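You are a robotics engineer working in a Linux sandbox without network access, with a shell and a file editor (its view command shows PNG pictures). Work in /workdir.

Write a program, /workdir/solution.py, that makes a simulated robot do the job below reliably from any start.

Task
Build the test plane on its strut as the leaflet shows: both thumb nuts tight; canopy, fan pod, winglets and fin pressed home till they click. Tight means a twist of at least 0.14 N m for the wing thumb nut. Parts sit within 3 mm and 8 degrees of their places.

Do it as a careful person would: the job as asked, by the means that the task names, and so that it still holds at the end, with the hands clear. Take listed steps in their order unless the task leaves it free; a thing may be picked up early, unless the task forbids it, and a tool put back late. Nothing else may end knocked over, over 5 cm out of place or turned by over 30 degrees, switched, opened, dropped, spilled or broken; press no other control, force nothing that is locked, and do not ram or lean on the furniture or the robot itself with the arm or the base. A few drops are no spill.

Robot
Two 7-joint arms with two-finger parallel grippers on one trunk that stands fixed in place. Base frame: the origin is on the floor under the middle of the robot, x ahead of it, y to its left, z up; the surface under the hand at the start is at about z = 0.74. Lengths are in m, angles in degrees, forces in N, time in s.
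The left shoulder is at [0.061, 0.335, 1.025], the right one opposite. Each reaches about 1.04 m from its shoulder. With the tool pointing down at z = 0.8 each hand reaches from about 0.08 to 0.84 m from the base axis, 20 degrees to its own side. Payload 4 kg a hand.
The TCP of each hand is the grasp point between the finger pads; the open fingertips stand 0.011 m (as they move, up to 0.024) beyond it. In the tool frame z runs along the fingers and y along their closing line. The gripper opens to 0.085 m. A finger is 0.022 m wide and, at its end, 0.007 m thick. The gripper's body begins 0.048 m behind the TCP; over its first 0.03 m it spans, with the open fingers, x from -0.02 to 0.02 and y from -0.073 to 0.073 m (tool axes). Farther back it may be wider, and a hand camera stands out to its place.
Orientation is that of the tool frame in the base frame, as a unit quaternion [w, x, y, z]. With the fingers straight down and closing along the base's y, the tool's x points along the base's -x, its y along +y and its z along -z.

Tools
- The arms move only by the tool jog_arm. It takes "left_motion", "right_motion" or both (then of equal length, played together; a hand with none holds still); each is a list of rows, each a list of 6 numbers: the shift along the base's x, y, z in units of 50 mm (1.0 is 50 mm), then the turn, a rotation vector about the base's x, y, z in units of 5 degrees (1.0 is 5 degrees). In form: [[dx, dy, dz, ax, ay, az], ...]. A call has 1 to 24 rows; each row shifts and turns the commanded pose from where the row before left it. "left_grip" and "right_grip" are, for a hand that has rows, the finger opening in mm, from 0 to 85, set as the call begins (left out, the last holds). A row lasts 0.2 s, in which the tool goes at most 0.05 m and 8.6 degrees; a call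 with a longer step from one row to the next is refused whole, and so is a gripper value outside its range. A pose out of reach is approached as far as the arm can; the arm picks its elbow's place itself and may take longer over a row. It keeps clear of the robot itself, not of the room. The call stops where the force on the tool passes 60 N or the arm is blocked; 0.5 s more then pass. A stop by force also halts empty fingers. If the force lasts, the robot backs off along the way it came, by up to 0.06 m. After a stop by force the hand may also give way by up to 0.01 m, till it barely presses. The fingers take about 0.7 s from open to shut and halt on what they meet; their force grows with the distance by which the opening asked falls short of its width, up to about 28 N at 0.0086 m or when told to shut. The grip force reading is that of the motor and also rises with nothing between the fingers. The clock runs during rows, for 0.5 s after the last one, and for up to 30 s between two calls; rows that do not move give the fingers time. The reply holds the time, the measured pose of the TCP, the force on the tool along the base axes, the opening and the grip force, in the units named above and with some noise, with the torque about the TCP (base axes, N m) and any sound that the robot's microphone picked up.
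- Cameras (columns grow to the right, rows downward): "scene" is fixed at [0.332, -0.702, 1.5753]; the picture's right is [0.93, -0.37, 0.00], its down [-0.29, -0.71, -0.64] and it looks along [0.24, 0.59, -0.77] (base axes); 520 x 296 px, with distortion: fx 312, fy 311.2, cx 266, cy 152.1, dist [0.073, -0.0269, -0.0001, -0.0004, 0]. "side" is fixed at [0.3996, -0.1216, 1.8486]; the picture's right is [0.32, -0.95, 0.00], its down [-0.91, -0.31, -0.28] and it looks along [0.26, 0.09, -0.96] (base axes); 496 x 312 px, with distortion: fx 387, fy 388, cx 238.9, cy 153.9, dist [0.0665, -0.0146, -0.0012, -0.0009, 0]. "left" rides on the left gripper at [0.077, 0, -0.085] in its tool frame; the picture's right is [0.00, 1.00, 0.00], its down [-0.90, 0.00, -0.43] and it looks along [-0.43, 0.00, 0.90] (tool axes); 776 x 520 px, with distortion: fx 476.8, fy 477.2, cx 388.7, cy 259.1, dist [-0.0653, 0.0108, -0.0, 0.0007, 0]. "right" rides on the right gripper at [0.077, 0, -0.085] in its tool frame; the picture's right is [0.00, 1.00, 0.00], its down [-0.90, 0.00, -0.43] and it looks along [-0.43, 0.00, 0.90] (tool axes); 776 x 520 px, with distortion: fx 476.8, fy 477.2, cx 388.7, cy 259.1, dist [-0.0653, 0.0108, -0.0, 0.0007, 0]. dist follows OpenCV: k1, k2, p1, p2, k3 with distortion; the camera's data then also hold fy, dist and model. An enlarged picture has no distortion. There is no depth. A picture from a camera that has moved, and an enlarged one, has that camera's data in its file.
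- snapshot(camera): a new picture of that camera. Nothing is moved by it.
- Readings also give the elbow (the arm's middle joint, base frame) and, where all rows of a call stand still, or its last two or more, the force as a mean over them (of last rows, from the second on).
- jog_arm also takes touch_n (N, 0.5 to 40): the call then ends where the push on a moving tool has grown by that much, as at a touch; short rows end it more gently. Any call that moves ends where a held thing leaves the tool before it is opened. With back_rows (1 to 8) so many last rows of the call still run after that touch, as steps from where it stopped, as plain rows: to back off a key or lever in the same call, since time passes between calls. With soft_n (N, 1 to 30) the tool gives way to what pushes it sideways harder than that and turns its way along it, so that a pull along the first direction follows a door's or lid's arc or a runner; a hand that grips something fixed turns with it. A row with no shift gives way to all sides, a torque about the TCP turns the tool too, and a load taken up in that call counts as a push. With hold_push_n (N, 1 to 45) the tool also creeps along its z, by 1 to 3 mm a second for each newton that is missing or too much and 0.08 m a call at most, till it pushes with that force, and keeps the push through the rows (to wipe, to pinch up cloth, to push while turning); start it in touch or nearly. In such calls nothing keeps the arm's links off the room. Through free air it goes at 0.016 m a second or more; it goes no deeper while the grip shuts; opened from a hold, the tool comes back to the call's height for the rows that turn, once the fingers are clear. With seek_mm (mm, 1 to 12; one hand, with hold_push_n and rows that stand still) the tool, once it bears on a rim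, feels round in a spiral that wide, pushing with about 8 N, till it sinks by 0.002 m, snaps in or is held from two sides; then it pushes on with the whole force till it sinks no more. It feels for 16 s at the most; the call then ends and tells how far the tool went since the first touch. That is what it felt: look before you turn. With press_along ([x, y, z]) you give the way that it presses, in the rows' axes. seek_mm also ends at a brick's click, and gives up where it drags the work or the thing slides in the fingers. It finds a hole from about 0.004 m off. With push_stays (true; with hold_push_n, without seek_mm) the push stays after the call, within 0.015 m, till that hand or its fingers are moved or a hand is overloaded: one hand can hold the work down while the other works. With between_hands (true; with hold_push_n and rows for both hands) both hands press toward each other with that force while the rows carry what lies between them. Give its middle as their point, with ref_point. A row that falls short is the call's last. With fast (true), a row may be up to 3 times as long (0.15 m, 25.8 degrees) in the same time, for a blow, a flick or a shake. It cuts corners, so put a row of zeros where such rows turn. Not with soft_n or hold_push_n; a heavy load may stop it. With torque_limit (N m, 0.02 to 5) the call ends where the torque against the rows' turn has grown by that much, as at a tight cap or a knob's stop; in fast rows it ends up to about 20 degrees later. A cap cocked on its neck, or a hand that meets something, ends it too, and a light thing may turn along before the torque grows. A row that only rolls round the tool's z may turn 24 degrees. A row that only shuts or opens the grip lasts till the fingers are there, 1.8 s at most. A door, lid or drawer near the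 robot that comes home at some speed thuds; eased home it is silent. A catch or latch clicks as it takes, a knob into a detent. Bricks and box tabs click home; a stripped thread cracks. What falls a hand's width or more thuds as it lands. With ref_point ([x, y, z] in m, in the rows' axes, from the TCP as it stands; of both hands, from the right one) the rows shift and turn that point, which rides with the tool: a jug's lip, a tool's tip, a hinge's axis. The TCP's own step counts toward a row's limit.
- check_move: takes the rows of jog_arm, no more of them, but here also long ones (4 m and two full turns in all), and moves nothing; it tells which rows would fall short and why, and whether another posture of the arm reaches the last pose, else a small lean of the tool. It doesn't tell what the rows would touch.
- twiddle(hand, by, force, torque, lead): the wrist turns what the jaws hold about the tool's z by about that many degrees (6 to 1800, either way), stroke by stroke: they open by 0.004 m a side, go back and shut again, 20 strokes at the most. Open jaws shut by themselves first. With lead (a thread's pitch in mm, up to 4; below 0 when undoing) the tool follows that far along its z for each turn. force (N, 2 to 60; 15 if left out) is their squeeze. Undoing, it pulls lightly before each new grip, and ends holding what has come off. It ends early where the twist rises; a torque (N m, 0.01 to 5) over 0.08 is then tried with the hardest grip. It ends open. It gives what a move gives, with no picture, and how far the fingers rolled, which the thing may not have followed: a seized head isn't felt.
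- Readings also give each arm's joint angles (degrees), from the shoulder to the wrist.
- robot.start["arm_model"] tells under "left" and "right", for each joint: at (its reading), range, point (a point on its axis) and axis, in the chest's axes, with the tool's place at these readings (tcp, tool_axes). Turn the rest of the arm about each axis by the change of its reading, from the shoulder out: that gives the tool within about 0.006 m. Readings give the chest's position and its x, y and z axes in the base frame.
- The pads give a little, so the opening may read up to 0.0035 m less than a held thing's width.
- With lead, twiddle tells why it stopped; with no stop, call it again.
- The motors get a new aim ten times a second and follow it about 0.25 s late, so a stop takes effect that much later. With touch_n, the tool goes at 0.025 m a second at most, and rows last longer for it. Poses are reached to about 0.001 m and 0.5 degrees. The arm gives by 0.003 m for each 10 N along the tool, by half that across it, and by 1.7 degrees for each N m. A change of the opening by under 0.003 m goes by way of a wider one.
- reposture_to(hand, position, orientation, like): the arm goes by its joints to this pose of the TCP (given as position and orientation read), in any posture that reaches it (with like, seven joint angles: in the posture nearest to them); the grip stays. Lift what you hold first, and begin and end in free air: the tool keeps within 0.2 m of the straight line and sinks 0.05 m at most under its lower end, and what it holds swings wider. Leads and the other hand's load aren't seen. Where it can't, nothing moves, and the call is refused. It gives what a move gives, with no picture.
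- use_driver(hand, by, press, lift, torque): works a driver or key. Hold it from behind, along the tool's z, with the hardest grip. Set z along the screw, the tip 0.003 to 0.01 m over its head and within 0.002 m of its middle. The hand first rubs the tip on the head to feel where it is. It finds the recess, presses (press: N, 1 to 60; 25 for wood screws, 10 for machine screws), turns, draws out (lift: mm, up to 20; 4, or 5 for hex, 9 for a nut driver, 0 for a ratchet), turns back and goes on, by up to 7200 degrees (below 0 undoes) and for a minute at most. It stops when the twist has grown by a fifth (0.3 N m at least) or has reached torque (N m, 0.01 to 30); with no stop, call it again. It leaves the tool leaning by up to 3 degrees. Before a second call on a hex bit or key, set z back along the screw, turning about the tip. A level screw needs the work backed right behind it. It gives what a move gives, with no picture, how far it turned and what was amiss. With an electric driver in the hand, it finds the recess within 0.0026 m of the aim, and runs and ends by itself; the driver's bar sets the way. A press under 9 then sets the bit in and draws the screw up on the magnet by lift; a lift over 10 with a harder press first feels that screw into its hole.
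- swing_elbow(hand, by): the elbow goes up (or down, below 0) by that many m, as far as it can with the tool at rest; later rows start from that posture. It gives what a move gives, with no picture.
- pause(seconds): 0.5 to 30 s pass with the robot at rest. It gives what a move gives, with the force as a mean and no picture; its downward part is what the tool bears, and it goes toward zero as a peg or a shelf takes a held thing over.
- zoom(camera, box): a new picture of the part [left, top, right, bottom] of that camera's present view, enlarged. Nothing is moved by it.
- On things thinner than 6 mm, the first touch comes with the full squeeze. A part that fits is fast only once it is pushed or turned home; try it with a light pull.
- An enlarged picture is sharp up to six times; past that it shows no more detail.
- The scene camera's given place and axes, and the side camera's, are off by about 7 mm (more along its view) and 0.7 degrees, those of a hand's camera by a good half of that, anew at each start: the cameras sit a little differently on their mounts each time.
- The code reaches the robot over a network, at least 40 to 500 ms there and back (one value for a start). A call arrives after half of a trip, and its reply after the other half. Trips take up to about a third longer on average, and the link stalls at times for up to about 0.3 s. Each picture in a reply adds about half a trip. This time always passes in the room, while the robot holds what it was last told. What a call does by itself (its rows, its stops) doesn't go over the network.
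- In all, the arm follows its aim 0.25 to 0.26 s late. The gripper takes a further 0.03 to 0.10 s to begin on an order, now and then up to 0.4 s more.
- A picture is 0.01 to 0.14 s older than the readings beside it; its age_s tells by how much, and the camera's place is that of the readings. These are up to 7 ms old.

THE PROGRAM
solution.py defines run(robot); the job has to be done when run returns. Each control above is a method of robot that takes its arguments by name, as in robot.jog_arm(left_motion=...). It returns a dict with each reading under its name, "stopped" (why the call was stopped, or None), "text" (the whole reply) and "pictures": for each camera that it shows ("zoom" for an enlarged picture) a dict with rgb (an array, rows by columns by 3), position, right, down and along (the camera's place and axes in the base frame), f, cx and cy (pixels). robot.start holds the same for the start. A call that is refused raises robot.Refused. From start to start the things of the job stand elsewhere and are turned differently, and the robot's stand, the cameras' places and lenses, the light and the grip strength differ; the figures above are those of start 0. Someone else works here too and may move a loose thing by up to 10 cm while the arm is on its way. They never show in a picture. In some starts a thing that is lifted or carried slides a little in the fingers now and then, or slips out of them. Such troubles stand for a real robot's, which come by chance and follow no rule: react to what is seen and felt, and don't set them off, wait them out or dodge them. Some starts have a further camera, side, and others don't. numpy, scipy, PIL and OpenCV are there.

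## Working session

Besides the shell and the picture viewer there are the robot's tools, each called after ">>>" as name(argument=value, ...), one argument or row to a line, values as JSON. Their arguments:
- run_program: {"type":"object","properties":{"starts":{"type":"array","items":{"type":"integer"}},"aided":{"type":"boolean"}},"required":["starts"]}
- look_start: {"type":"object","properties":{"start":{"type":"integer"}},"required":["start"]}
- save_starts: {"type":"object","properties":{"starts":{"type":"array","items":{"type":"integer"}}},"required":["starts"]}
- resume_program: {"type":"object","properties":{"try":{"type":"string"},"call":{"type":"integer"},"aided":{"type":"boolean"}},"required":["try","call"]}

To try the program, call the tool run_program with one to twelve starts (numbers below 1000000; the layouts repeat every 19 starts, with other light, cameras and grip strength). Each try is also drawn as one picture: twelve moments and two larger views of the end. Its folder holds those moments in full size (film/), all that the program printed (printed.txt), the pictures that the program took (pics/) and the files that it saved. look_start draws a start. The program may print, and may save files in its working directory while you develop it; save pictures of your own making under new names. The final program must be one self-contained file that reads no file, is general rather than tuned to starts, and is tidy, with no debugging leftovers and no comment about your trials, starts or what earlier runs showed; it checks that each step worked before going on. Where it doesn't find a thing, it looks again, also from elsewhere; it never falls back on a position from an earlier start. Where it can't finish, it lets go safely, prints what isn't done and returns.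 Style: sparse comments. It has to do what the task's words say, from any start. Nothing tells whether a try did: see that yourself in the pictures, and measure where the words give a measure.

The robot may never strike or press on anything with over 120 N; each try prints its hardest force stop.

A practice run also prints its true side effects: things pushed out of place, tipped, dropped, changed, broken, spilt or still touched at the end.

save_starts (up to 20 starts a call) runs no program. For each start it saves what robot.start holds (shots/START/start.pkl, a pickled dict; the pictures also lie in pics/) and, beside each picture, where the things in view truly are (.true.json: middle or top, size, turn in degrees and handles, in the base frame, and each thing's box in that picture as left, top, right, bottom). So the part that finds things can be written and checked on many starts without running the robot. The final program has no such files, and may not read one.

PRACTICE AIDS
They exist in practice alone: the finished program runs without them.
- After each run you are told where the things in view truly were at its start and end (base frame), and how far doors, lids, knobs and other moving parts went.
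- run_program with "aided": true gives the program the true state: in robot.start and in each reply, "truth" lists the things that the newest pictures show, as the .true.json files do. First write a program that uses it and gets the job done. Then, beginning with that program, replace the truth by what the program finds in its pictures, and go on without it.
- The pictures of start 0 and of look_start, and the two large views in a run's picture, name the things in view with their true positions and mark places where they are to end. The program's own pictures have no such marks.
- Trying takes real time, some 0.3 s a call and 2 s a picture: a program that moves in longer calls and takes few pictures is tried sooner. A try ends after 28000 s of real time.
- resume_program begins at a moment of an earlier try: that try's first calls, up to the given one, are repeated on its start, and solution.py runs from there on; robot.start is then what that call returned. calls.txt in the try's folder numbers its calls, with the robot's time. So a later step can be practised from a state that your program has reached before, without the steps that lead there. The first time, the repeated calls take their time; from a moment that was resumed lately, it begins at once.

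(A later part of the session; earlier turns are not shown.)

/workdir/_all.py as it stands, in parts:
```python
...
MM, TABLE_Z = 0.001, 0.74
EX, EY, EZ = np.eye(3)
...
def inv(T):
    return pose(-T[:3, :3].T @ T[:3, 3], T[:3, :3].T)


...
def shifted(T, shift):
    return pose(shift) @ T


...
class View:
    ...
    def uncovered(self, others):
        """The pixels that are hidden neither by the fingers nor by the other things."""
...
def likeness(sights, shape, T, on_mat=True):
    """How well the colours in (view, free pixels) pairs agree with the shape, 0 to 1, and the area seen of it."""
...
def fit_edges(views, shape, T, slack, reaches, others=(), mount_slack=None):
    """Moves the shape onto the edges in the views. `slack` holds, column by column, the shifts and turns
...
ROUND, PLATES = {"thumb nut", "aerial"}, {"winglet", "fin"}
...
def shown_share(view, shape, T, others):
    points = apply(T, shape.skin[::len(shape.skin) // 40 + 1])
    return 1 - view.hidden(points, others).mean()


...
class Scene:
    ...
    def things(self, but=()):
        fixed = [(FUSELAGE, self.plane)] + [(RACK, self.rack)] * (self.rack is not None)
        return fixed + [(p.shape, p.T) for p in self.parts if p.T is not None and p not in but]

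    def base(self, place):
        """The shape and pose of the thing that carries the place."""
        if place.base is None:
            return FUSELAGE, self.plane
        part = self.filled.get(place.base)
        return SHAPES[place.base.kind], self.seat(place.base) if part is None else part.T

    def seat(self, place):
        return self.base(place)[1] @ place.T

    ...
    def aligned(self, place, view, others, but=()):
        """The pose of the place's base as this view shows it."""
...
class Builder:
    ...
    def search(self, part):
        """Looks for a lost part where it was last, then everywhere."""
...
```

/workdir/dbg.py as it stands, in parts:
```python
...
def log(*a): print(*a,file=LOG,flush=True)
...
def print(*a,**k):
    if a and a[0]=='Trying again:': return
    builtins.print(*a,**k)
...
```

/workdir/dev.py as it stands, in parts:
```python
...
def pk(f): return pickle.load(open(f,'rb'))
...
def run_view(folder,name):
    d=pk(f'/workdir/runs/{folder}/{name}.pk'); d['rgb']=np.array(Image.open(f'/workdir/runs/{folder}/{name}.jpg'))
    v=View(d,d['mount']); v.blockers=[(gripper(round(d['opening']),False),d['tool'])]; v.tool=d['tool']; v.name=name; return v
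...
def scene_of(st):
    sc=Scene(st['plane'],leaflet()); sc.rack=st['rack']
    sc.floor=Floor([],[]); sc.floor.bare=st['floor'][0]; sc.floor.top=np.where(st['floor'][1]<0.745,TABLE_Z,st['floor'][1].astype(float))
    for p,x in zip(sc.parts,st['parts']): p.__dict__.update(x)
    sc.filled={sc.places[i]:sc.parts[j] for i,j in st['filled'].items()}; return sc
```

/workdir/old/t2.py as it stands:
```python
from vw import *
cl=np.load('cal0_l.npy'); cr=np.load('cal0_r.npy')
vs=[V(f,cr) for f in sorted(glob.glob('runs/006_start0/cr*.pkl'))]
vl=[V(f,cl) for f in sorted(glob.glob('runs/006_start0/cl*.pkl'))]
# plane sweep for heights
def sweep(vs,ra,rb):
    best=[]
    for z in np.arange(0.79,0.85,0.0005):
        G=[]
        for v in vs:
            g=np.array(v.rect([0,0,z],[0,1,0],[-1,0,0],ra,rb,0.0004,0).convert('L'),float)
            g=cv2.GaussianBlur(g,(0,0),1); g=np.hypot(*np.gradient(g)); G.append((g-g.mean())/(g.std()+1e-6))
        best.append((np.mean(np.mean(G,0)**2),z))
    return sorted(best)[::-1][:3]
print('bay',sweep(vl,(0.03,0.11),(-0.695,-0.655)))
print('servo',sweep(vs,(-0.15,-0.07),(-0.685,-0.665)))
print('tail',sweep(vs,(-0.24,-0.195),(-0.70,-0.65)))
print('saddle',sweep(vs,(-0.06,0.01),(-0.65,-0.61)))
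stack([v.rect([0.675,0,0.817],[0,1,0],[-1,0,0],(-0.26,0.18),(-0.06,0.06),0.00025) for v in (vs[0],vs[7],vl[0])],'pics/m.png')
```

>>> run_program(
  starts=[98,99,100,101,102,103,104,105,106,107],
  aided=true,
)

```text
start 98: the program ran to its end; ended at 988 s after 435 calls; force stops 0; side effects: none; picture: runs/043_start98/film.png
truly, at the start (base frame, m): nose weight middle [0.555, -0.21, 0.751], turned -5.0 degrees; flight battery middle [0.524, -0.057, 0.755], turned -173.0 degrees; receiver middle [0.458, -0.478, 0.755], turned 34.0 degrees; tail servo middle [0.555, -0.111, 0.755], turned -76.0 degrees; tail servo middle [0.516, -0.212, 0.755], turned -111.0 degrees; main wing middle [0.625, 0.255, 0.766], turned -90.0 degrees; tailplane middle [0.534, 0.373, 0.742], turned -60.0 degrees; aerial middle [0.715, -0.285, 0.776], turned -90.0 degrees; canopy middle [0.461, 0.089, 0.752], turned 19.0 degrees; fan pod middle [0.713, -0.498, 0.763], turned -30.0 degrees; tail fin middle [0.585, -0.287, 0.779], turned -90.0 degrees; wing thumb nut middle [0.516, 0.023, 0.746], turned 139.0 degrees; wing thumb nut middle [0.628, -0.382, 0.746], turned 120.0 degrees; winglet middle [0.63, -0.289, 0.77], turned -90.0 degrees; winglet middle [0.673, -0.289, 0.77], turned -90.0 degrees
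truly, at the end (base frame, m): nose weight middle [0.625, 0.117, 0.824], turned 90.0 degrees; flight battery middle [0.625, 0.083, 0.821], turned 90.0 degrees; receiver middle [0.625, 0.048, 0.821], turned 91.0 degrees; tail servo middle [0.625, -0.102, 0.82], turned -90.0 degrees; tail servo middle [0.625, -0.066, 0.82], turned -90.0 degrees; main wing middle [0.625, -0.01, 0.831], turned -90.0 degrees; tailplane middle [0.625, -0.19, 0.822], turned -90.0 degrees; aerial middle [0.625, -0.127, 0.838], turned -90.0 degrees; canopy middle [0.625, 0.083, 0.832], turned -90.0 degrees; fan pod middle [0.626, -0.008, 0.857], turned -90.0 degrees; tail fin middle [0.625, -0.192, 0.847], turned -90.0 degrees; wing thumb nut middle [0.587, -0.006, 0.835], turned -158.0 degrees; wing thumb nut middle [0.663, -0.006, 0.835], turned 162.0 degrees; winglet middle [0.484, -0.012, 0.843], turned -90.0 degrees; winglet middle [0.766, -0.014, 0.843], turned -90.0 degrees; leaflet middle [0.858, -0.107, 0.873], turned -84.0 degrees
The test plane is built.
sim time 988.1 calls 435 pictures 71 cpu 47

start 99: the program ran to its end; ended at 1111 s after 487 calls; force stops 0; side effects: none; picture: runs/043_start99/film.png
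truly, at the start (base frame, m): nose weight middle [0.446, -0.179, 0.751], turned 57.0 degrees; flight battery middle [0.49, -0.522, 0.755], turned 28.0 degrees; receiver middle [0.7, -0.283, 0.755], turned -97.0 degrees; tail servo middle [0.817, -0.436, 0.755], turned 69.0 degrees; tail servo middle [0.483, -0.239, 0.755], turned 88.0 degrees; main wing middle [0.625, 0.155, 0.766], turned -90.0 degrees; tailplane middle [0.674, 0.285, 0.742], turned -89.0 degrees; aerial middle [0.715, -0.385, 0.776], turned -90.0 degrees; canopy middle [0.44, 0.038, 0.752], turned -39.0 degrees; fan pod middle [0.523, -0.055, 0.763], turned -112.0 degrees; tail fin middle [0.585, -0.387, 0.779], turned -90.0 degrees; wing thumb nut middle [0.537, -0.124, 0.746], turned -143.0 degrees; wing thumb nut middle [0.714, -0.005, 0.746], turned 172.0 degrees; winglet middle [0.63, -0.388, 0.77], turned -90.0 degrees; winglet middle [0.673, -0.388, 0.77], turned -90.0 degrees
truly, at the end (base frame, m): nose weight middle [0.625, 0.017, 0.824], turned 90.0 degrees; flight battery middle [0.625, -0.017, 0.821], turned 90.0 degrees; receiver middle [0.625, -0.051, 0.821], turned 90.0 degrees; tail servo middle [0.625, -0.201, 0.82], turned -90.0 degrees; tail servo middle [0.625, -0.165, 0.82], turned -90.0 degrees; main wing middle [0.626, -0.11, 0.831], turned -90.0 degrees; tailplane middle [0.625, -0.29, 0.822], turned -90.0 degrees; aerial middle [0.625, -0.226, 0.838], turned -89.0 degrees; canopy middle [0.625, -0.017, 0.832], turned -90.0 degrees; fan pod middle [0.626, -0.108, 0.857], turned -90.0 degrees; tail fin middle [0.625, -0.292, 0.847], turned -90.0 degrees; wing thumb nut middle [0.587, -0.106, 0.835], turned -75.0 degrees; wing thumb nut middle [0.663, -0.106, 0.835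], turned 133.0 degrees; winglet middle [0.485, -0.113, 0.843], turned -90.0 degrees; winglet middle [0.767, -0.114, 0.843], turned -90.0 degrees; leaflet middle [0.879, -0.14, 0.873], turned -91.0 degrees
The test plane is built.
sim time 1110.3 calls 487 pictures 76 cpu 50

start 100: the program ran to its end; ended at 1134 s after 478 calls; force stops 0; side effects: none; picture: runs/043_start100/film.png
truly, at the start (base frame, m): nose weight middle [0.707, -0.116, 0.751], turned 133.0 degrees; flight battery middle [0.748, -0.025, 0.755], turned -73.0 degrees; receiver middle [0.645, -0.126, 0.755], turned -30.0 degrees; tail servo middle [0.556, -0.325, 0.755], turned 93.0 degrees; tail servo middle [0.653, -0.315, 0.755], turned 83.0 degrees; main wing middle [0.542, 0.312, 0.761], turned 98.0 degrees; tailplane middle [0.562, 0.442, 0.742], turned -75.0 degrees; aerial middle [0.765, -0.185, 0.776], turned -90.0 degrees; canopy middle [0.576, -0.008, 0.752], turned 57.0 degrees; fan pod middle [0.498, -0.269, 0.763], turned -74.0 degrees; tail fin middle [0.635, -0.187, 0.779], turned -90.0 degrees; wing thumb nut middle [0.404, -0.169, 0.746], turned -173.0 degrees; wing thumb nut middle [0.719, 0.187, 0.746], turned 112.0 degrees; winglet middle [0.68, -0.188, 0.77], turned -90.0 degrees; winglet middle [0.723, -0.188, 0.77], turned -90.0 degrees
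truly, at the end (base frame, m): nose weight middle [0.675, 0.217, 0.824], turned 90.0 degrees; flight battery middle [0.675, 0.182, 0.821], turned -90.0 degrees; receiver middle [0.675, 0.148, 0.821], turned -90.0 degrees; tail servo middle [0.675, 0.035, 0.82], turned -90.0 degrees; tail servo middle [0.675, -0.002, 0.82], turned -90.0 degrees; main wing middle [0.675, 0.09, 0.831], turned -90.0 degrees; tailplane middle [0.675, -0.09, 0.822], turned -90.0 degrees; aerial middle [0.675, -0.027, 0.838], turned -89.0 degrees; canopy middle [0.675, 0.183, 0.832], turned -90.0 degrees; fan pod middle [0.675, 0.092, 0.857], turned -91.0 degrees; tail fin middle [0.675, -0.092, 0.847], turned -90.0 degrees; wing thumb nut middle [0.637, 0.094, 0.835], turned -104.0 degrees; wing thumb nut middle [0.713, 0.094, 0.835], turned -76.0 degrees; winglet middle [0.816, 0.086, 0.843], turned -91.0 degrees; winglet middle [0.534, 0.087, 0.843], turned -90.0 degrees; leaflet middle [0.935, 0.212, 0.873], turned -96.0 degrees
The test plane is built.
sim time 1133.1 calls 478 pictures 72 cpu 45

start 101: the program ran to its end; ended at 999 s after 433 calls; force stops 0; side effects: none; picture: runs/043_start101/film.png
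truly, at the start (base frame, m): nose weight middle [0.402, -0.315, 0.751], turned 10.0 degrees; flight battery middle [0.525, -0.148, 0.755], turned 48.0 degrees; receiver middle [0.675, -0.426, 0.755], turned 171.0 degrees; tail servo middle [0.513, -0.315, 0.755], turned 91.0 degrees; tail servo middle [0.709, -0.56, 0.755], turned -45.0 degrees; main wing middle [0.508, 0.074, 0.752], turned -164.0 degrees; tailplane middle [0.632, 0.334, 0.742], turned -103.0 degrees; aerial middle [0.765, -0.335, 0.776], turned -90.0 degrees; canopy middle [0.559, -0.233, 0.752], turned -176.0 degrees; fan pod middle [0.52, -0.397, 0.763], turned -130.0 degrees; tail fin middle [0.635, -0.337, 0.779], turned -90.0 degrees; wing thumb nut middle [0.596, -0.122, 0.746], turned -11.0 degrees; wing thumb nut middle [0.778, -0.253, 0.746], turned 36.0 degrees; winglet middle [0.68, -0.338, 0.77], turned -90.0 degrees; winglet middle [0.723, -0.338, 0.77], turned -90.0 degrees; sensor board middle [0.6, -0.765, 0.761], turned -90.0 degrees
truly, at the end (base frame, m): nose weight middle [0.675, 0.067, 0.824], turned -90.0 degrees; flight battery middle [0.675, 0.033, 0.821], turned 90.0 degrees; receiver middle [0.675, -0.001, 0.821], turned 90.0 degrees; tail servo middle [0.675, -0.115, 0.82], turned -90.0 degrees; tail servo middle [0.675, -0.152, 0.82], turned -90.0 degrees; main wing middle [0.675, -0.06, 0.831], turned -90.0 degrees; tailplane middle [0.675, -0.24, 0.822], turned -90.0 degrees; aerial middle [0.675, -0.177, 0.838], turned -90.0 degrees; canopy middle [0.675, 0.033, 0.832], turned -90.0 degrees; fan pod middle [0.675, -0.058, 0.857], turned -90.0 degrees; tail fin middle [0.675, -0.242, 0.847], turned -90.0 degrees; wing thumb nut middle [0.713, -0.056, 0.835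], turned -78.0 degrees; wing thumb nut middle [0.637, -0.056, 0.835], turned -166.0 degrees; winglet middle [0.816, -0.063, 0.843], turned -90.0 degrees; winglet middle [0.534, -0.063, 0.843], turned -90.0 degrees; leaflet middle [0.882, 0.036, 0.873], turned -92.0 degrees
The test plane is built.
sim time 998.4 calls 433 pictures 70 cpu 48

start 102: the program ran to its end; ended at 1042 s after 417 calls; force stops 0; side effects: none; picture: runs/043_start102/film.png
truly, at the start (base frame, m): nose weight middle [0.724, -0.563, 0.751], turned 15.0 degrees; flight battery middle [0.599, -0.507, 0.755], turned 41.0 degrees; receiver middle [0.527, -0.279, 0.755], turned 83.0 degrees; tail servo middle [0.713, -0.211, 0.755], turned -1.0 degrees; tail servo middle [0.706, -0.303, 0.755], turned 84.0 degrees; main wing middle [0.675, 0.155, 0.766], turned -90.0 degrees; tailplane middle [0.649, 0.258, 0.756], turned -93.0 degrees; aerial middle [0.765, -0.385, 0.776], turned -90.0 degrees; canopy middle [0.415, -0.043, 0.752], turned 137.0 degrees; fan pod middle [0.513, -0.529, 0.763], turned -102.0 degrees; tail fin middle [0.635, -0.387, 0.779], turned -90.0 degrees; wing thumb nut middle [0.561, -0.091, 0.746], turned -27.0 degrees; wing thumb nut middle [0.77, -0.17, 0.746], turned 55.0 degrees; winglet middle [0.68, -0.388, 0.77], turned -90.0 degrees; winglet middle [0.723, -0.388, 0.77], turned -90.0 degrees
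truly, at the end (base frame, m): nose weight middle [0.675, 0.017, 0.824], turned 90.0 degrees; flight battery middle [0.675, -0.017, 0.821], turned 90.0 degrees; receiver middle [0.675, -0.051, 0.821], turned 90.0 degrees; tail servo middle [0.675, -0.165, 0.82], turned -90.0 degrees; tail servo middle [0.52, -0.221, 0.753], turned 149.0 degrees; main wing middle [0.539, 0.018, 0.76], turned 151.0 degrees; tailplane middle [0.649, 0.258, 0.756], turned -93.0 degrees; aerial middle [0.765, -0.385, 0.776], turned -90.0 degrees; canopy middle [0.413, -0.043, 0.752], turned 138.0 degrees; fan pod middle [0.513, -0.529, 0.763], turned -102.0 degrees; tail fin middle [0.635, -0.387, 0.779], turned -90.0 degrees; wing thumb nut middle [0.561, -0.091, 0.746], turned -27.0 degrees; wing thumb nut middle [0.77, -0.17, 0.746], turned 55.0 degrees; winglet middle [0.68, -0.388, 0.77], turned -90.0 degrees; winglet middle [0.723, -0.388, 0.77], turned -90.0 degrees
stopped on purpose
sim time 1042.2 calls 417 pictures 96 cpu 170

start 103: the program ran to its end; ended at 1004 s after 453 calls; force stops 0; side effects: none; picture: runs/043_start103/film.png
truly, at the start (base frame, m): nose weight middle [0.861, -0.191, 0.751], turned 38.0 degrees; flight battery middle [0.444, -0.424, 0.755], turned 86.0 degrees; receiver middle [0.546, -0.383, 0.755], turned 44.0 degrees; tail servo middle [0.453, -0.109, 0.755], turned -81.0 degrees; tail servo middle [0.646, -0.42, 0.755], turned 66.0 degrees; main wing middle [0.718, 0.181, 0.76], turned 1.0 degrees; tailplane middle [0.573, 0.364, 0.75], turned -98.0 degrees; aerial middle [0.715, -0.235, 0.776], turned -90.0 degrees; canopy middle [0.451, 0.16, 0.752], turned 180.0 degrees; fan pod middle [0.398, -0.126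, 0.763], turned -107.0 degrees; tail fin middle [0.585, -0.237, 0.779], turned -90.0 degrees; wing thumb nut middle [0.505, -0.122, 0.746], turned 107.0 degrees; wing thumb nut middle [0.485, 0.096, 0.746], turned 96.0 degrees; winglet middle [0.63, -0.238, 0.77], turned -90.0 degrees; winglet middle [0.673, -0.238, 0.77], turned -90.0 degrees
truly, at the end (base frame, m): nose weight middle [0.625, 0.167, 0.824], turned 91.0 degrees; flight battery middle [0.625, 0.133, 0.821], turned 90.0 degrees; tail servo middle [0.625, -0.015, 0.82], turned -90.0 degrees; tail servo middle [0.625, -0.052, 0.82], turned -90.0 degrees; main wing middle [0.624, 0.041, 0.831], turned -90.0 degrees; tailplane middle [0.625, -0.14, 0.822], turned -90.0 degrees; aerial middle [0.625, -0.077, 0.838], turned -90.0 degrees; canopy middle [0.625, 0.133, 0.832], turned -90.0 degrees; fan pod middle [0.624, 0.043, 0.857], turned -90.0 degrees; tail fin middle [0.625, -0.142, 0.847], turned -90.0 degrees; wing thumb nut middle [0.587, 0.044, 0.835], turned 174.0 degrees; wing thumb nut middle [0.663, 0.044, 0.835], turned 14.0 degrees; winglet middle [0.483, 0.037, 0.843], turned -90.0 degrees; winglet middle [0.765, 0.037, 0.843], turned -90.0 degrees; leaflet middle [0.879, 0.091, 0.873], turned -86.0 degrees
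The test plane is built.
sim time 1003.3 calls 453 pictures 74 cpu 56

start 104: the program ran to its end; ended at 998 s after 421 calls; force stops 0; side effects: none; picture: runs/043_start104/film.png
truly, at the start (base frame, m): nose weight middle [0.66, -0.319, 0.751], turned 7.0 degrees; flight battery middle [0.727, -0.011, 0.755], turned -115.0 degrees; receiver middle [0.578, -0.312, 0.755], turned -128.0 degrees; tail servo middle [0.762, -0.196, 0.755], turned -129.0 degrees; tail servo middle [0.37, 0.013, 0.755], turned -72.0 degrees; main wing middle [0.625, 0.405, 0.766], turned -90.0 degrees; tailplane middle [0.649, 0.544, 0.742], turned -117.0 degrees; aerial middle [0.715, -0.135, 0.776], turned -90.0 degrees; canopy middle [0.479, 0.024, 0.752], turned -33.0 degrees; fan pod middle [0.516, 0.248, 0.763], turned -57.0 degrees; tail fin middle [0.585, -0.137, 0.779], turned -90.0 degrees; wing thumb nut middle [0.373, -0.139, 0.746], turned -109.0 degrees; wing thumb nut middle [0.728, 0.196, 0.746], turned 90.0 degrees; winglet middle [0.63, -0.139, 0.77], turned -90.0 degrees; winglet middle [0.673, -0.139, 0.77], turned -90.0 degrees
truly, at the end (base frame, m): flight battery middle [0.625, 0.233, 0.821], turned -90.0 degrees; tail servo middle [0.625, 0.048, 0.82], turned -90.0 degrees; tail servo middle [0.625, 0.084, 0.82], turned -90.0 degrees; main wing middle [0.625, 0.14, 0.831], turned -90.0 degrees; tailplane middle [0.625, -0.04, 0.822], turned -90.0 degrees; aerial middle [0.625, 0.023, 0.838], turned -90.0 degrees; canopy middle [0.625, 0.233, 0.832], turned -90.0 degrees; fan pod middle [0.625, 0.142, 0.857], turned -90.0 degrees; tail fin middle [0.625, -0.042, 0.847], turned -89.0 degrees; wing thumb nut middle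 [0.663, 0.144, 0.835], turned -68.0 degrees; wing thumb nut middle [0.587, 0.144, 0.835], turned 154.0 degrees; winglet middle [0.484, 0.136, 0.843], turned -90.0 degrees; winglet middle [0.766, 0.136, 0.843], turned -90.0 degrees; leaflet middle [0.897, 0.144, 0.873], turned -87.0 degrees
The test plane is built.
sim time 997.2 calls 421 pictures 70 cpu 50

start 105: the program ran to its end; ended at 915 s after 391 calls; force stops 0; side effects: none; picture: runs/043_start105/film.png
truly, at the start (base frame, m): nose weight middle [0.718, -0.301, 0.751], turned -71.0 degrees; flight battery middle [0.384, -0.16, 0.755], turned -47.0 degrees; receiver middle [0.745, -0.365, 0.755], turned 5.0 degrees; tail servo middle [0.759, -0.108, 0.755], turned 36.0 degrees; tail servo middle [0.376, -0.299, 0.755], turned -105.0 degrees; main wing middle [0.67, 0.201, 0.752], turned 130.0 degrees; tailplane middle [0.511, 0.409, 0.742], turned -67.0 degrees; aerial middle [0.715, -0.235, 0.776], turned -90.0 degrees; canopy middle [0.387, 0.165, 0.752], turned 107.0 degrees; fan pod middle [0.557, -0.079, 0.763], turned 139.0 degrees; tail fin middle [0.585, -0.237, 0.779], turned -90.0 degrees; wing thumb nut middle [0.649, -0.169, 0.746], turned -138.0 degrees; wing thumb nut middle [0.798, -0.305, 0.746], turned 34.0 degrees; winglet middle [0.63, -0.238, 0.77], turned -90.0 degrees; winglet middle [0.673, -0.238, 0.77], turned -90.0 degrees
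truly, at the end (base frame, m): nose weight middle [0.625, 0.167, 0.824], turned -90.0 degrees; flight battery middle [0.553, 0.051, 0.755], turned -78.0 degrees; receiver middle [0.625, 0.099, 0.821], turned 90.0 degrees; tail servo middle [0.625, -0.051, 0.82], turned -90.0 degrees; tail servo middle [0.625, -0.016, 0.82], turned -90.0 degrees; main wing middle [0.626, 0.04, 0.831], turned -90.0 degrees; tailplane middle [0.625, -0.139, 0.822], turned -90.0 degrees; aerial middle [0.625, -0.077, 0.838], turned -90.0 degrees; canopy middle [0.625, 0.133, 0.832], turned -90.0 degrees; fan pod middle [0.626, 0.042, 0.857], turned -90.0 degrees; tail fin middle [0.625, -0.142, 0.847], turned -90.0 degrees; wing thumb nut middle [0.663, 0.044, 0.835], turned 74.0 degrees; wing thumb nut middle [0.587, 0.044, 0.835], turned 93.0 degrees; winglet middle [0.485, 0.037, 0.843], turned -90.0 degrees; winglet middle [0.767, 0.035, 0.843], turned -91.0 degrees; leaflet middle [0.904, 0.03, 0.873], turned -90.0 degrees
The test plane is built.
sim time 914.5 calls 391 pictures 62 cpu 48

start 106: the program ran to its end; ended at 1231 s after 525 calls; force stops 0; side effects: none; picture: runs/043_start106/film.png
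truly, at the start (base frame, m): nose weight middle [0.502, -0.304, 0.751], turned -117.0 degrees; flight battery middle [0.68, -0.348, 0.755], turned -94.0 degrees; receiver middle [0.493, -0.39, 0.755], turned 32.0 degrees; tail servo middle [0.682, -0.17, 0.755], turned -152.0 degrees; tail servo middle [0.542, -0.41, 0.755], turned -148.0 degrees; main wing middle [0.72, 0.022, 0.752], turned -170.0 degrees; tailplane middle [0.625, 0.38, 0.751], turned -124.0 degrees; aerial middle [0.715, -0.235, 0.776], turned -90.0 degrees; canopy middle [0.532, 0.133, 0.752], turned 105.0 degrees; fan pod middle [0.553, -0.027, 0.763], turned -4.0 degrees; tail fin middle [0.585, -0.237, 0.779], turned -90.0 degrees; wing thumb nut middle [0.401, 0.161, 0.746], turned -21.0 degrees; wing thumb nut middle [0.41, -0.241, 0.746], turned -129.0 degrees; winglet middle [0.63, -0.238, 0.77], turned -90.0 degrees; winglet middle [0.673, -0.238, 0.77], turned -90.0 degrees
truly, at the end (base frame, m): nose weight middle [0.625, 0.167, 0.824], turned -90.0 degrees; flight battery middle [0.625, 0.132, 0.821], turned -90.0 degrees; receiver middle [0.625, 0.099, 0.821], turned 91.0 degrees; tail servo middle [0.625, -0.052, 0.82], turned -90.0 degrees; tail servo middle [0.625, -0.016, 0.82], turned -90.0 degrees; main wing middle [0.626, 0.04, 0.831], turned -90.0 degrees; tailplane middle [0.625, -0.139, 0.822], turned -90.0 degrees; aerial middle [0.625, -0.077, 0.838], turned -90.0 degrees; canopy middle [0.625, 0.133, 0.832], turned -90.0 degrees; fan pod middle [0.626, 0.042, 0.857], turned -90.0 degrees; tail fin middle [0.625, -0.142, 0.847], turned -90.0 degrees; wing thumb nut middle [0.587, 0.044, 0.835], turned 51.0 degrees; wing thumb nut middle [0.663, 0.044, 0.835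], turned -139.0 degrees; winglet middle [0.767, 0.036, 0.843], turned -90.0 degrees; winglet middle [0.485, 0.036, 0.843], turned -90.0 degrees; leaflet middle [0.906, -0.089, 0.873], turned -89.0 degrees
The test plane is built.
sim time 1230.4 calls 525 pictures 90 cpu 96

start 107: the program ran to its end; ended at 940 s after 429 calls; force stops 0; side effects: none; picture: runs/043_start107/film.png
truly, at the start (base frame, m): nose weight middle [0.751, 0.014, 0.751], turned -135.0 degrees; flight battery middle [0.72, -0.385, 0.755], turned 9.0 degrees; receiver middle [0.512, -0.333, 0.755], turned -108.0 degrees; tail servo middle [0.407, -0.144, 0.755], turned 21.0 degrees; tail servo middle [0.57, -0.125, 0.755], turned 44.0 degrees; main wing middle [0.552, 0.099, 0.752], turned -144.0 degrees; tailplane middle [0.734, 0.435, 0.754], turned -90.0 degrees; aerial middle [0.765, -0.185, 0.776], turned -90.0 degrees; canopy middle [0.6, 0.513, 0.752], turned -168.0 degrees; fan pod middle [0.472, -0.22, 0.763], turned -55.0 degrees; tail fin middle [0.635, -0.187, 0.779], turned -90.0 degrees; wing thumb nut middle [0.605, -0.279, 0.746], turned -73.0 degrees; wing thumb nut middle [0.565, -0.075, 0.746], turned -157.0 degrees; winglet middle [0.68, -0.189, 0.77], turned -90.0 degrees; winglet middle [0.723, -0.189, 0.77], turned -90.0 degrees
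truly, at the end (base frame, m): nose weight middle [0.675, 0.216, 0.824], turned -90.0 degrees; flight battery middle [0.675, 0.183, 0.821], turned 90.0 degrees; receiver middle [0.675, 0.148, 0.821], turned -91.0 degrees; tail servo middle [0.675, -0.002, 0.82], turned -90.0 degrees; tail servo middle [0.675, 0.034, 0.82], turned -90.0 degrees; main wing middle [0.676, 0.091, 0.831], turned -90.0 degrees; tailplane middle [0.675, -0.09, 0.822], turned -90.0 degrees; aerial middle [0.675, -0.027, 0.838], turned -90.0 degrees; canopy middle [0.675, 0.183, 0.832], turned -90.0 degrees; fan pod middle [0.676, 0.093, 0.857], turned -90.0 degrees; tail fin middle [0.675, -0.092, 0.847], turned -90.0 degrees; wing thumb nut middle [0.713, 0.094, 0.835], turned -136.0 degrees; wing thumb nut middle [0.637, 0.094, 0.835], turned -100.0 degrees; winglet middle [0.817, 0.087, 0.843], turned -91.0 degrees; winglet middle [0.535, 0.087, 0.843], turned -90.0 degrees; leaflet middle [0.954, 0.08, 0.873], turned -90.0 degrees
The test plane is built.
sim time 940.2 calls 429 pictures 68 cpu 44
```

```bash
cd /workdir; for d in runs/043_*; do echo $d; grep -n '!!\|PRESS\|FOUND\|DRAG\|TOP' $d/log.txt | cut -c1-170; done
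```

```text
runs/043_start100
runs/043_start101
77:!! TROUBLE a part slipped out of the fingers
78:!! step a part slipped out of the fingers
96:== FOUND nose weight [ 401.9 -341.7  751.1] up [0. 0. 1.] tilt 0 score 0.87 alike 0.93 5.2s true ([0.402, -0.341, 0.751], 6.0, 90)
176:   hold receiver !! SLID [ 0.1 -0.5  2.8] [-0.  -1.7  0. ] true ([0.8, 0.2, 2.7], 0, 0)
378:   hold wing !! SLID [-0.3 -0.4  3.1] [-0.2 -0.5 -0.1] true ([0.5, -0.1, 3.3], 0, 0)
578:   hold winglet !! SLID [-0.1  0.3 -0.7] [2.3 0.5 0.6] true ([0.6, -0.3, -0.4], 3, 0)
runs/043_start102
143:   hold receiver !! SLID [-0.3  0.9  2.8] [ 0.   0.4 -0. ] true ([1.2, -0.1, 2.2], 0, 0)
224:!! TROUBLE a part slipped out of the fingers
225:!! step a part slipped out of the fingers
274:!! NOT IDENTIFIED servo [ 674.7 -201.8  820.3] up [0. 0. 1.] tilt 0 score 0.12 alike 0.42 0.9s true ([0.675, -0.165, 0.82], -90.0, 0)
289:!! NOT IDENTIFIED servo [ 618.6 -156.2  880.7] up [0. 0. 1.] tilt 0 score 0.10 alike 0.00 1.0s true ([0.675, -0.165, 0.82], -90.0, 0)
315:== FOUND servo [677.7 155.2 755.2] up [-0.96 -0.    0.29] tilt 73 score 0.89 alike 0.00 2.8s true ([0.675, -0.165, 0.82], -90.0, 0)
322:!! TROUBLE the wing lies otherwise than planned
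323:!! step the wing lies otherwise than planned
355:!! TROUBLE the servo has moved
356:!! step the servo has moved
378:!! NOT IDENTIFIED servo [595.4 166.6 755.8] up [0. 0. 1.] tilt 0 score 0.16 alike 0.42 5.2s true ([0.675, -0.165, 0.82], -90.0, 0)
391:!! NOT IDENTIFIED servo [760.7 155.1 748.1] up [0. 0. 1.] tilt 0 score 0.06 alike 0.49 6.1s true ([0.675, -0.165, 0.82], -90.0, 0)
403:!! NOT IDENTIFIED servo [716.5 246.2 746.1] up [0. 0. 1.] tilt 0 score 0.06 alike 0.42 6.5s true ([0.675, -0.165, 0.82], -90.0, 0)
419:!! NOT IDENTIFIED servo [761.3 154.6 746.8] up [0. 0. 1.] tilt 0 score 0.06 alike 0.49 5.6s true ([0.675, -0.165, 0.82], -90.0, 0)
433:!! NOT IDENTIFIED servo [592.1 169.8 755.4] up [0. 0. 1.] tilt 0 score 0.09 alike 0.41 5.5s true ([0.675, -0.165, 0.82], -90.0, 0)
446:!! NOT IDENTIFIED servo [717.4 246.2 744.7] up [0. 0. 1.] tilt 0 score 0.07 alike 0.42 5.3s true ([0.675, -0.165, 0.82], -90.0, 0)
482:!! NOT IDENTIFIED servo [636.6 234.1 748.7] up [0. 0. 1.] tilt 0 score 0.12 alike 0.27 3.4s true ([0.675, -0.165, 0.82], -90.0, 0)
503:== FOUND servo [ 865.3 -240.8  756.5] up [0.81 0.52 0.27] tilt 74 score 0.84 alike 0.90 7.2s true ([0.865, -0.241, 0.756], -143.0, 75)
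515:!! TROUBLE the fingers missed the servo
516:!! step the fingers missed the servo
536:== FOUND servo [ 866.2 -240.6  755.9] up [0.78 0.56 0.26] tilt 75 score 0.79 alike 0.89 7.1s true ([0.866, -0.241, 0.756], -145.0, 76)
572:== FOUND servo [ 480.  -200.4  746.3] up [0. 1. 0.] tilt 90 score 0.81 alike 0.81 6.3s true ([0.48, -0.201, 0.746], -142.0, 90)
606:!! TROUBLE a part slipped out of the fingers
607:!! step a part slipped out of the fingers
626:== FOUND servo [ 520.4 -220.8  752.5] up [ 0.54  0.   -0.84] tilt 148 score 0.74 alike 0.79 6.4s true ([0.52, -0.221, 0.753], 149.0, 147)
639:!! TROUBLE the fingers missed the servo
640:!! step the fingers missed the servo
runs/043_start103
258:== DRAG tailplane left [573.4 365.2 748.3] [ 82.3 -22.6   0.1] to [479.4 399.4 748.3] [ 82.3 -22.6   0.1] tool [654.6 334.7 765.9] [  0.   0. 180.]
281:== FOUND tailplane [474.6 380.8 742.8] up [-0.  0.  1.] tilt 0 score 0.96 alike 0.95 5.2s true ([0.475, 0.381, 0.742], -93.0, 0)
376:!! TROUBLE a part slipped out of the fingers
377:!! step a part slipped out of the fingers
395:== FOUND thumb nut [497.9  87.2 745.9] up [ 0. -0.  1.] tilt 0 score 0.85 alike 0.93 5.7s true ([0.498, 0.087, 0.746], 155.0, 0)
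583:   hold winglet !! SLID [ 0.   0.1 -0.9] [0.6 0.5 0.1] true ([0.0, 0.4, 0.2], 2, 2)
673:!! TROUBLE a part slipped out of the fingers
674:!! step a part slipped out of the fingers
runs/043_start104
76:!! TROUBLE the fingers missed the nose weight
77:!! step the fingers missed the nose weight
94:== FOUND nose weight [ 611.5 -394.4  751. ] up [-0.  0.  1.] tilt 0 score 0.84 alike 0.87 5.1s true ([0.612, -0.394, 0.751], -12.0, 0)
111:   hold nose weight !! SLID [-0.3  0.5  2.4] [ 0.  -1.4 -0. ] true ([0.6, 0.2, 2.2], 0, 0)
runs/043_start105
113:!! TROUBLE a part slipped out of the fingers
114:!! step a part slipped out of the fingers
runs/043_start106
116:== FOUND nose weight [ 502.  -305.2  751. ] up [-0. -0.  1.] tilt 0 score 0.69 alike 0.83 6.0s true ([0.502, -0.304, 0.751], -117.0, 0)
636:!! TROUBLE the fingers missed the fan pod
637:!! step the fingers missed the fan pod
655:== FOUND fan pod [464.  -76.5 752.3] up [ 0.01 -0.92  0.38] tilt 68 score 0.87 alike 0.95 6.7s true ([0.463, -0.077, 0.752], 179.0, 75)
711:!! TROUBLE the fan pod has moved
712:!! step the fan pod has moved
730:== FOUND fan pod [530.2   9.7 753.2] up [0.01 0.96 0.28] tilt 74 score 0.93 alike 0.93 12.5s true ([0.53, 0.01, 0.752], 149.0, 75)
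runs/043_start107
267:!! TROUBLE the fingers missed the tailplane
268:!! step the fingers missed the tailplane
runs/043_start98
107:!! TROUBLE the fingers missed the battery
108:!! step the fingers missed the battery
127:== FOUND battery [464.5 -42.3 755.9] up [-0.   -0.03  1.  ] tilt 2 score 0.88 alike 0.98 5.7s true ([0.464, -0.042, 0.755], -173.0, 0)
runs/043_start99
```

```bash
cd /workdir; awk '/== MOVE battery/{f=1} f{print} /== MOVE receiver/{exit}' runs/043_start105/log.txt | cut -c1-210
```

```text
== MOVE battery left mount w23 sqTrue tilt 0/0 cost 0.5 from [ 382.7 -159.5  740.1] [134.7  -0.    0. ] to [624.6 133.6 810.3] [90. -0.  0.]
#60 t144 jog_ r motion=15 -> [ 301.2 -331.5 1054. ] tilt0 F [0.2, 0.8, -0.8] w29.9 J [16. -4.]
#61 t146 repo r  -> [ 300.7 -329.3 1054.6] tilt0 F [0.0, -0.7, -0.4] w29.9 J [0. 0.]
#62 t150 jog_ l motion=12 grip=37.0 -> [ 381.6 -160.7  969.1] tilt0 F [0.1, -0.3, 1.0] w37.4 J [-17. -18.]
#63 t153 jog_ l motion=5 -> [ 381.  -159.5  851. ] tilt0 F [-0.1, -1.2, 0.1] w37.4 J [-15. -20.]
#64 picture v064 zoom
   fit check battery score 0.89 n147 moved [-0.6 -0.2  0. ] [-0.  -0.  -1.2]
   alike 0.96 1482
#65 t156 jog_ l touch_n=4 motion=9 -> [ 382.  -159.9  784.2] tilt0 F [-0.1, 0.3, 0.4] w37.4 J [-14. -20.]
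#66 t158 jog_ l touch_n=4 motion=2 -> [ 381.7 -160.2  779.4] tilt0 F [0.1, -0.1, -0.8] w37.4 J [-14. -20.]
#67 t159 jog_ l motion=1 -> [ 382.4 -159.   780.9] tilt0 F [-0.3, -0.2, 0.1] w37.4 J [-14. -20.]
#68 t160 jog_ l motion=1 -> [ 383.  -159.8  781.8] tilt0 F [0.3, -0.1, 0.5] w37.4 J [-14. -20.]
#69 t161 jog_ l motion=3 grip=0.0 -> [ 383.  -159.8  781.8] tilt0 F [0.4, 0.0, -0.2] w22.6 J [-14. -20.]
#70 t165 jog_ l motion=16 -> [623.8 133.2 966.9] tilt0 F [-0.2, -1.1, -0.2] w0.3 J [-25.  61.] heard: thud
#71 t166 repo l  -> [624.3 133.7 967.3] tilt0 F [-0.3, 0.7, -0.2] w0.3 J [-25.  61.] stopped (left hand): the held thing left the tool; 
#72 t168 jog_ l motion=4 -> [624.1 133.6 886.1] tilt0 F [-0.3, -0.1, -0.6] w0.3 J [-24.  59.]
!! TROUBLE a part slipped out of the fingers
!! step a part slipped out of the fingers
-- state 72
#73 t172 jog_ l motion=15 -> [ 298.   330.5 1055. ] tilt0 F [0.8, -0.3, 0.0] w0.3 J [-7.  2.]
#74 t173 repo l  -> [ 299.4  329.6 1055.2] tilt0 F [0.1, 0.1, 0.3] w0.3 J [-0.  0.]
#75 t178 jog_ r motion=23 grip=85.0 -> [594.5 121.5 968.4] tilt10 F [-0.4, 0.7, -0.3] w85.0 J [-36. 129.]
#76 t181 repo r  -> [594.1 121.9 970.3] tilt10 F [-1.2, 0.6, 0.3] w85.0 J [ -2. 139.]
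#77 t182 jog_ r motion=3 -> [594.3 121.7 928.5] tilt10 F [-0.2, 0.2, 0.5] w85.0 J [ -2. 139.]
#78 picture v078 zoom
   fit aligned joined score 0.70 n277 moved [-0.3 -0.3  0. ] [ 0. -0. -0.]
   fit in_place battery score 0.51 n91 moved [-0.5  0.4 -1.3] [-0.2 -0.2  0.1]
   fit in_place battery score 0.40 n97 moved [-0.  -0.3  0.9] [ 0.7 -0.   0. ]
   fit in_place battery score 0.40 n99 moved [-0.3  0.1 -0.5] [-0.2 -0.2  0. ]
   fit in_place battery score 0.30 n103 moved [-0.3  0.2 -0.9] [-0.5 -0.3 -0. ]
   alike 0.58 1813
== SITS battery [-0.5  0.4 -1.3] [ 0.1 -0.2 -0.2] ([0.553, 0.051, 0.755], -78.0, 0)
== DONE battery
-- state 78
== MOVE receiver right mount w24 sqTrue tilt 0/0 cost 0.5 from [ 744.7 -365.9  740.1] [ 5.7 -0.   0. ] to [624.6  99.4 810.3] [90. -0.  0.]
```

```bash
cd /workdir; cat > t8.py <<'EOF'
import glob,re,collections
R=collections.defaultdict(list)
for f in sorted(glob.glob('runs/03[2-9]_*/log.txt')+glob.glob('runs/04*/log.txt')):
    L=open(f).read().split('\n')
    for i,l in enumerate(L):
        m=re.match(r'== SITS (.*?) \[',l)
        if m and 'alike' in L[i-1]:
            sc=[float(re.search(r'score (\S+)',x)[1]) for x in L[i-5:i-1] if 'in_place' in x]
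            R[m[1]].append((max(sc),float(L[i-1].split()[1]),f[5:16]))
import numpy as np
for k,v in R.items():
    a=np.array([x[:2] for x in v]); print(k,len(v),'score',np.percentile(a[:,0],[0,3,10,50]).round(2),'alike',np.percentile(a[:,1],[0,3,10,50]).round(2),sorted(v)[:3],sorted(v,key=lambda x:x[1])[:3])
EOF
python3 t8.py
```

```text
nose weight 61 score [0.68 0.77 0.89 0.94] alike [0.49 0.58 0.74 0.92] [(0.68, 0.89, '041_start87'), (0.69, 0.92, '035_start59'), (0.79, 0.9, '043_start10')] [(0.95, 0.49, '043_start99'), (0.93, 0.58, '033_start53'), (0.91, 0.58, '041_start80')]
battery 61 score [0.51 0.9  0.91 0.93] alike [0.58 0.83 0.94 0.98] [(0.51, 0.58, '043_start10'), (0.89, 0.97, '043_start98'), (0.9, 0.94, '034_start53')] [(0.51, 0.58, '043_start10'), (0.95, 0.68, '036_start59'), (0.92, 0.87, '035_start65')]
receiver 61 score [0.87 0.9  0.92 0.94] alike [0.49 0.49 0.58 0.66] [(0.87, 0.65, '034_start53'), (0.89, 0.59, '036_start66'), (0.9, 0.49, '043_start99')] [(0.95, 0.49, '035_start61'), (0.93, 0.49, '038_start80'), (0.93, 0.49, '041_start80')]
servo 120 score [0.79 0.8  0.82 0.85] alike [0.75 0.92 0.93 0.94] [(0.79, 0.93, '037_start65'), (0.79, 0.94, '042_start97'), (0.8, 0.93, '038_start75')] [(0.94, 0.75, '035_start65'), (0.92, 0.91, '032_start49'), (0.89, 0.92, '041_start85')]
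tailplane 61 score [0.91 0.94 0.95 0.97] alike [0.95 0.95 0.95 0.96] [(0.91, 0.96, '043_start99'), (0.94, 0.95, '039_start78'), (0.94, 0.96, '032_start47')] [(0.97, 0.95, '032_start49'), (0.98, 0.95, '033_start55'), (0.98, 0.95, '034_start52')]
wing 57 score [0.68 0.69 0.71 0.73] alike [0.95 0.96 0.96 0.96] [(0.68, 0.96, '032_start49'), (0.69, 0.96, '037_start68'), (0.69, 0.96, '041_start87')] [(0.73, 0.95, '041_start83'), (0.71, 0.95, '043_start99'), (0.73, 0.96, '032_start47')]
thumb nut 225 score [0.78 0.84 0.87 0.92] alike [0.88 0.89 0.91 0.92] [(0.78, 0.93, '041_start86'), (0.8, 0.89, '037_start69'), (0.82, 0.88, '041_start88')] [(0.98, 0.88, '034_start53'), (0.82, 0.88, '041_start88'), (0.99, 0.88, '042_start91')]
fan pod 1 score [0.95 0.95 0.95 0.95] alike [0.94 0.94 0.94 0.94] [(0.95, 0.94, '032_start47')] [(0.95, 0.94, '032_start47')]
aerial 54 score [0.75 0.76 0.77 0.82] alike [0.88 0.88 0.89 0.9 ] [(0.75, 0.9, '042_start92'), (0.76, 0.9, '041_start88'), (0.76, 0.91, '034_start53')] [(0.79, 0.88, '037_start71'), (0.81, 0.88, '041_start80'), (0.8, 0.88, '043_start10')]
winglet 2 score [0.83 0.83 0.84 0.86] alike [0.84 0.84 0.84 0.86] [(0.83, 0.84, '033_start52'), (0.9, 0.87, '033_start52')] [(0.83, 0.84, '033_start52'), (0.9, 0.87, '033_start52')]
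fin 1 score [0.96 0.96 0.96 0.96] alike [0.51 0.51 0.51 0.51] [(0.96, 0.51, '035_start58')] [(0.96, 0.51, '035_start58')]
```

View /workdir/runs/043_start105/v078.jpg

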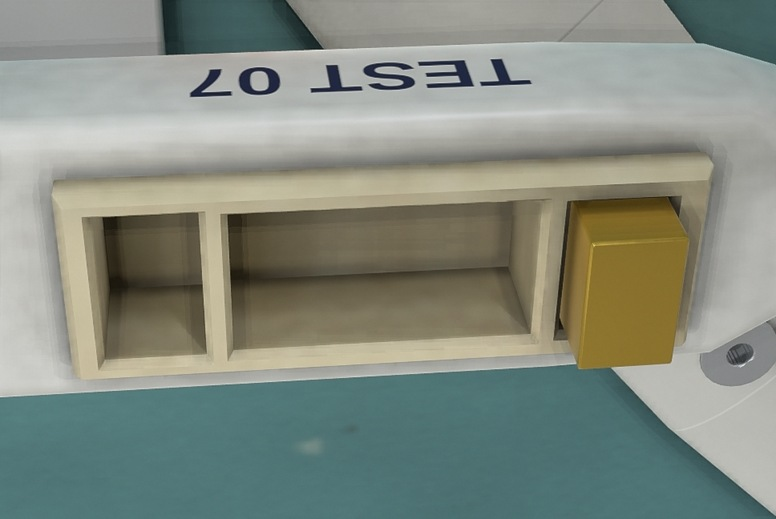

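```bash
cd /workdir; sed -n 85,135p dev.py; cat > t9.py <<'EOF'
from t2 import *
import re,glob,collections,sys,pickle
import _all
R=collections.defaultdict(list)
folders=[f.split('/')[1] for f in sorted(glob.glob('runs/04[123]_*'))][int(sys.argv[1])::2]
for F in folders:
    L=open(f'runs/{F}/log.txt').read().split('\n'); state=None
    for i,l in enumerate(L):
        if l.startswith('-- state'): state=int(l.split()[-1])
        m=re.match(r'#\d+ picture (v\d+)',l)
        if m and state and 'aligned' in L[i+1] and 'in_place' in L[i+2]:
            sc=scene_of(pk(f'runs/{F}/state{state:03d}.pk')); v=run_view(F,m[1])
            now=L[i+2].split('in_place ')[1].split(' score')[0]
            for place in sc.places:
                if place in sc.filled or place.kind==now or (place.base and place.base not in sc.filled): continue
                part=next(p for p in sc.parts if p.kind==place.kind and not p.mounted); T0=part.T; part.T=sc.seat(place)
                if shown_share(v,part.shape,part.T,sc.things([part]))>0.6:
                    seen=sc.aligned(place,v,[(part.shape,part.T)],[part])@inv(sc.base(place)[1])
                    others=[(s,seen@P) for s,P in sc.things([part])]
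                    slack=[6e-4,6e-4,1e-3,0.02,0.02,0.01*(part.kind not in ROUND)]
                    fits=[fit_edges([v],part.shape,shifted(seen@part.T,lift*MM*EZ),slack,[2,1.5,1,0.7],others) for lift in(0,3,6,9)]
                    fit=max(fits,key=lambda f:f.score+0.12*(f is fits[0]))
                    R[place.kind].append((round(float(fit.score),2),round(float(likeness([(v,v.uncovered([]))],part.shape,fit.T,False)[0]),2),F,m[1]))
                part.T=T0
for k,v in R.items(): print(k,len(v),sorted(v,key=lambda x:-x[0]-x[1])[:3],'max score',max(v)[:2])
EOF
python3 -c "import dev"; (python3 t9.py 0 > /tmp/a.txt 2>&1 &  python3 t9.py 1 > /tmp/b.txt 2>&1; wait); cat /tmp/a.txt /tmp/b.txt | cut -c1-220
```

```text
def true_things(s):
    best=[]
    for f in glob.glob(f'/workdir/shots/{s%19}/pics/*.true.json'):
        t=json.load(open(f))['things']
        if len(t)>len(best): best=t
    out=[]
    for t in best:
        if t['name'] in NAMES:
            n=NAMES[t['name']]; R=turn(EZ,t['yaw']+180); out.append((n,pose(np.array(t['centre'])-R@SHAPES[n].middle,R),t['tilt']))
    fin=[t for t in best if 'fin' in t['name']][0]['centre']
    return out,pose([fin[0]+0.04,fin[1]+0.278,0.82],turn(EZ,90))
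def run_view(folder,name):
    d=pk(f'/workdir/runs/{folder}/{name}.pk'); d['rgb']=np.array(Image.open(f'/workdir/runs/{folder}/{name}.jpg'))
    v=View(d,d['mount']); v.blockers=[(gripper(round(d['opening']),False),d['tool'])]; v.tool=d['tool']; v.name=name; return v
def run_fits(folder,name): return [f for f in pk(f'/workdir/runs/{folder}/fits.pk') if f[0]==name]
def shape_of(k): return FUSELAGE if k in('joined','fuselage') else RACK if k=='rack' else SHAPES[k]
def survey_of(folder):
    st=pk(sorted(glob.glob(f'/workdir/runs/{folder}/state*.pk'))[0]); first=int(sorted(glob.glob(f'/workdir/runs/{folder}/state*.pk'))[0][-6:-3]); V=[]
    for f in sorted(glob.glob(f'/workdir/runs/{folder}/v*.pk')):
        n=f.split('/')[-1][:-3]
        if int(n[1:])<=first:
            v=run_view(folder,n); m,o,_=st['hands'][pk(f)['side']=='right']; v.mount=m; v.stated=shifted(v.stated,-o); V.append(v)
    return st,V
def scene_of(st):
    sc=Scene(st['plane'],leaflet()); sc.rack=st['rack']
    sc.floor=Floor([],[]); sc.floor.bare=st['floor'][0]; sc.floor.top=np.where(st['floor'][1]<0.745,TABLE_Z,st['floor'][1].astype(float))
    for p,x in zip(sc.parts,st['parts']): p.__dict__.update(x)
    sc.filled={sc.places[i]:sc.parts[j] for i,j in st['filled'].items()}; return sc
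canopy 18 [(0.8, 0.0, '042_start96', 'v056'), (0.77, 0.01, '041_start83', 'v074'), (0.78, 0.0, '042_start92', 'v057')] max score (0.8, 0.0)
thumb nut 52 [(0.31, 0.17, '041_start80', 'v094'), (0.46, 0.0, '041_start86', 'v193'), (0.44, 0.0, '042_start90', 'v227')] max score (0.46, 0.0)
aerial 36 [(0.64, 0.57, '043_start104', 'v166'), (0.6, 0.6, '043_start98', 'v139'), (0.59, 0.59, '042_start90', 'v159')] max score (0.64, 0.57)
fan pod 29 [(0.26, 0.3, '042_start90', 'v354'), (0.29, 0.25, '043_start106', 'v370'), (0.27, 0.25, '042_start94', 'v348')] max score (0.4, 0.1)
fin 1 [(0.37, 0.01, '041_start83', 'v258')] max score (0.37, 0.01)
canopy 20 [(0.78, 0.01, '041_start85', 'v092'), (0.75, 0.01, '041_start89', 'v072'), (0.74, 0.0, '041_start87', 'v079')] max score (0.78, 0.01)
thumb nut 55 [(0.45, 0.0, '041_start82', 'v225'), (0.45, 0.0, '043_start105', 'v194'), (0.25, 0.19, '043_start99', 'v092')] max score (0.45, 0.0)
aerial 36 [(0.64, 0.62, '043_start99', 'v144'), (0.64, 0.6, '041_start89', 'v122'), (0.63, 0.6, '042_start97', 'v125')] max score (0.64, 0.62)
fan pod 28 [(0.29, 0.25, '042_start95', 'v395'), (0.25, 0.28, '041_start87', 'v349'), (0.23, 0.27, '041_start82', 'v359')] max score (0.41, 0.09)
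```

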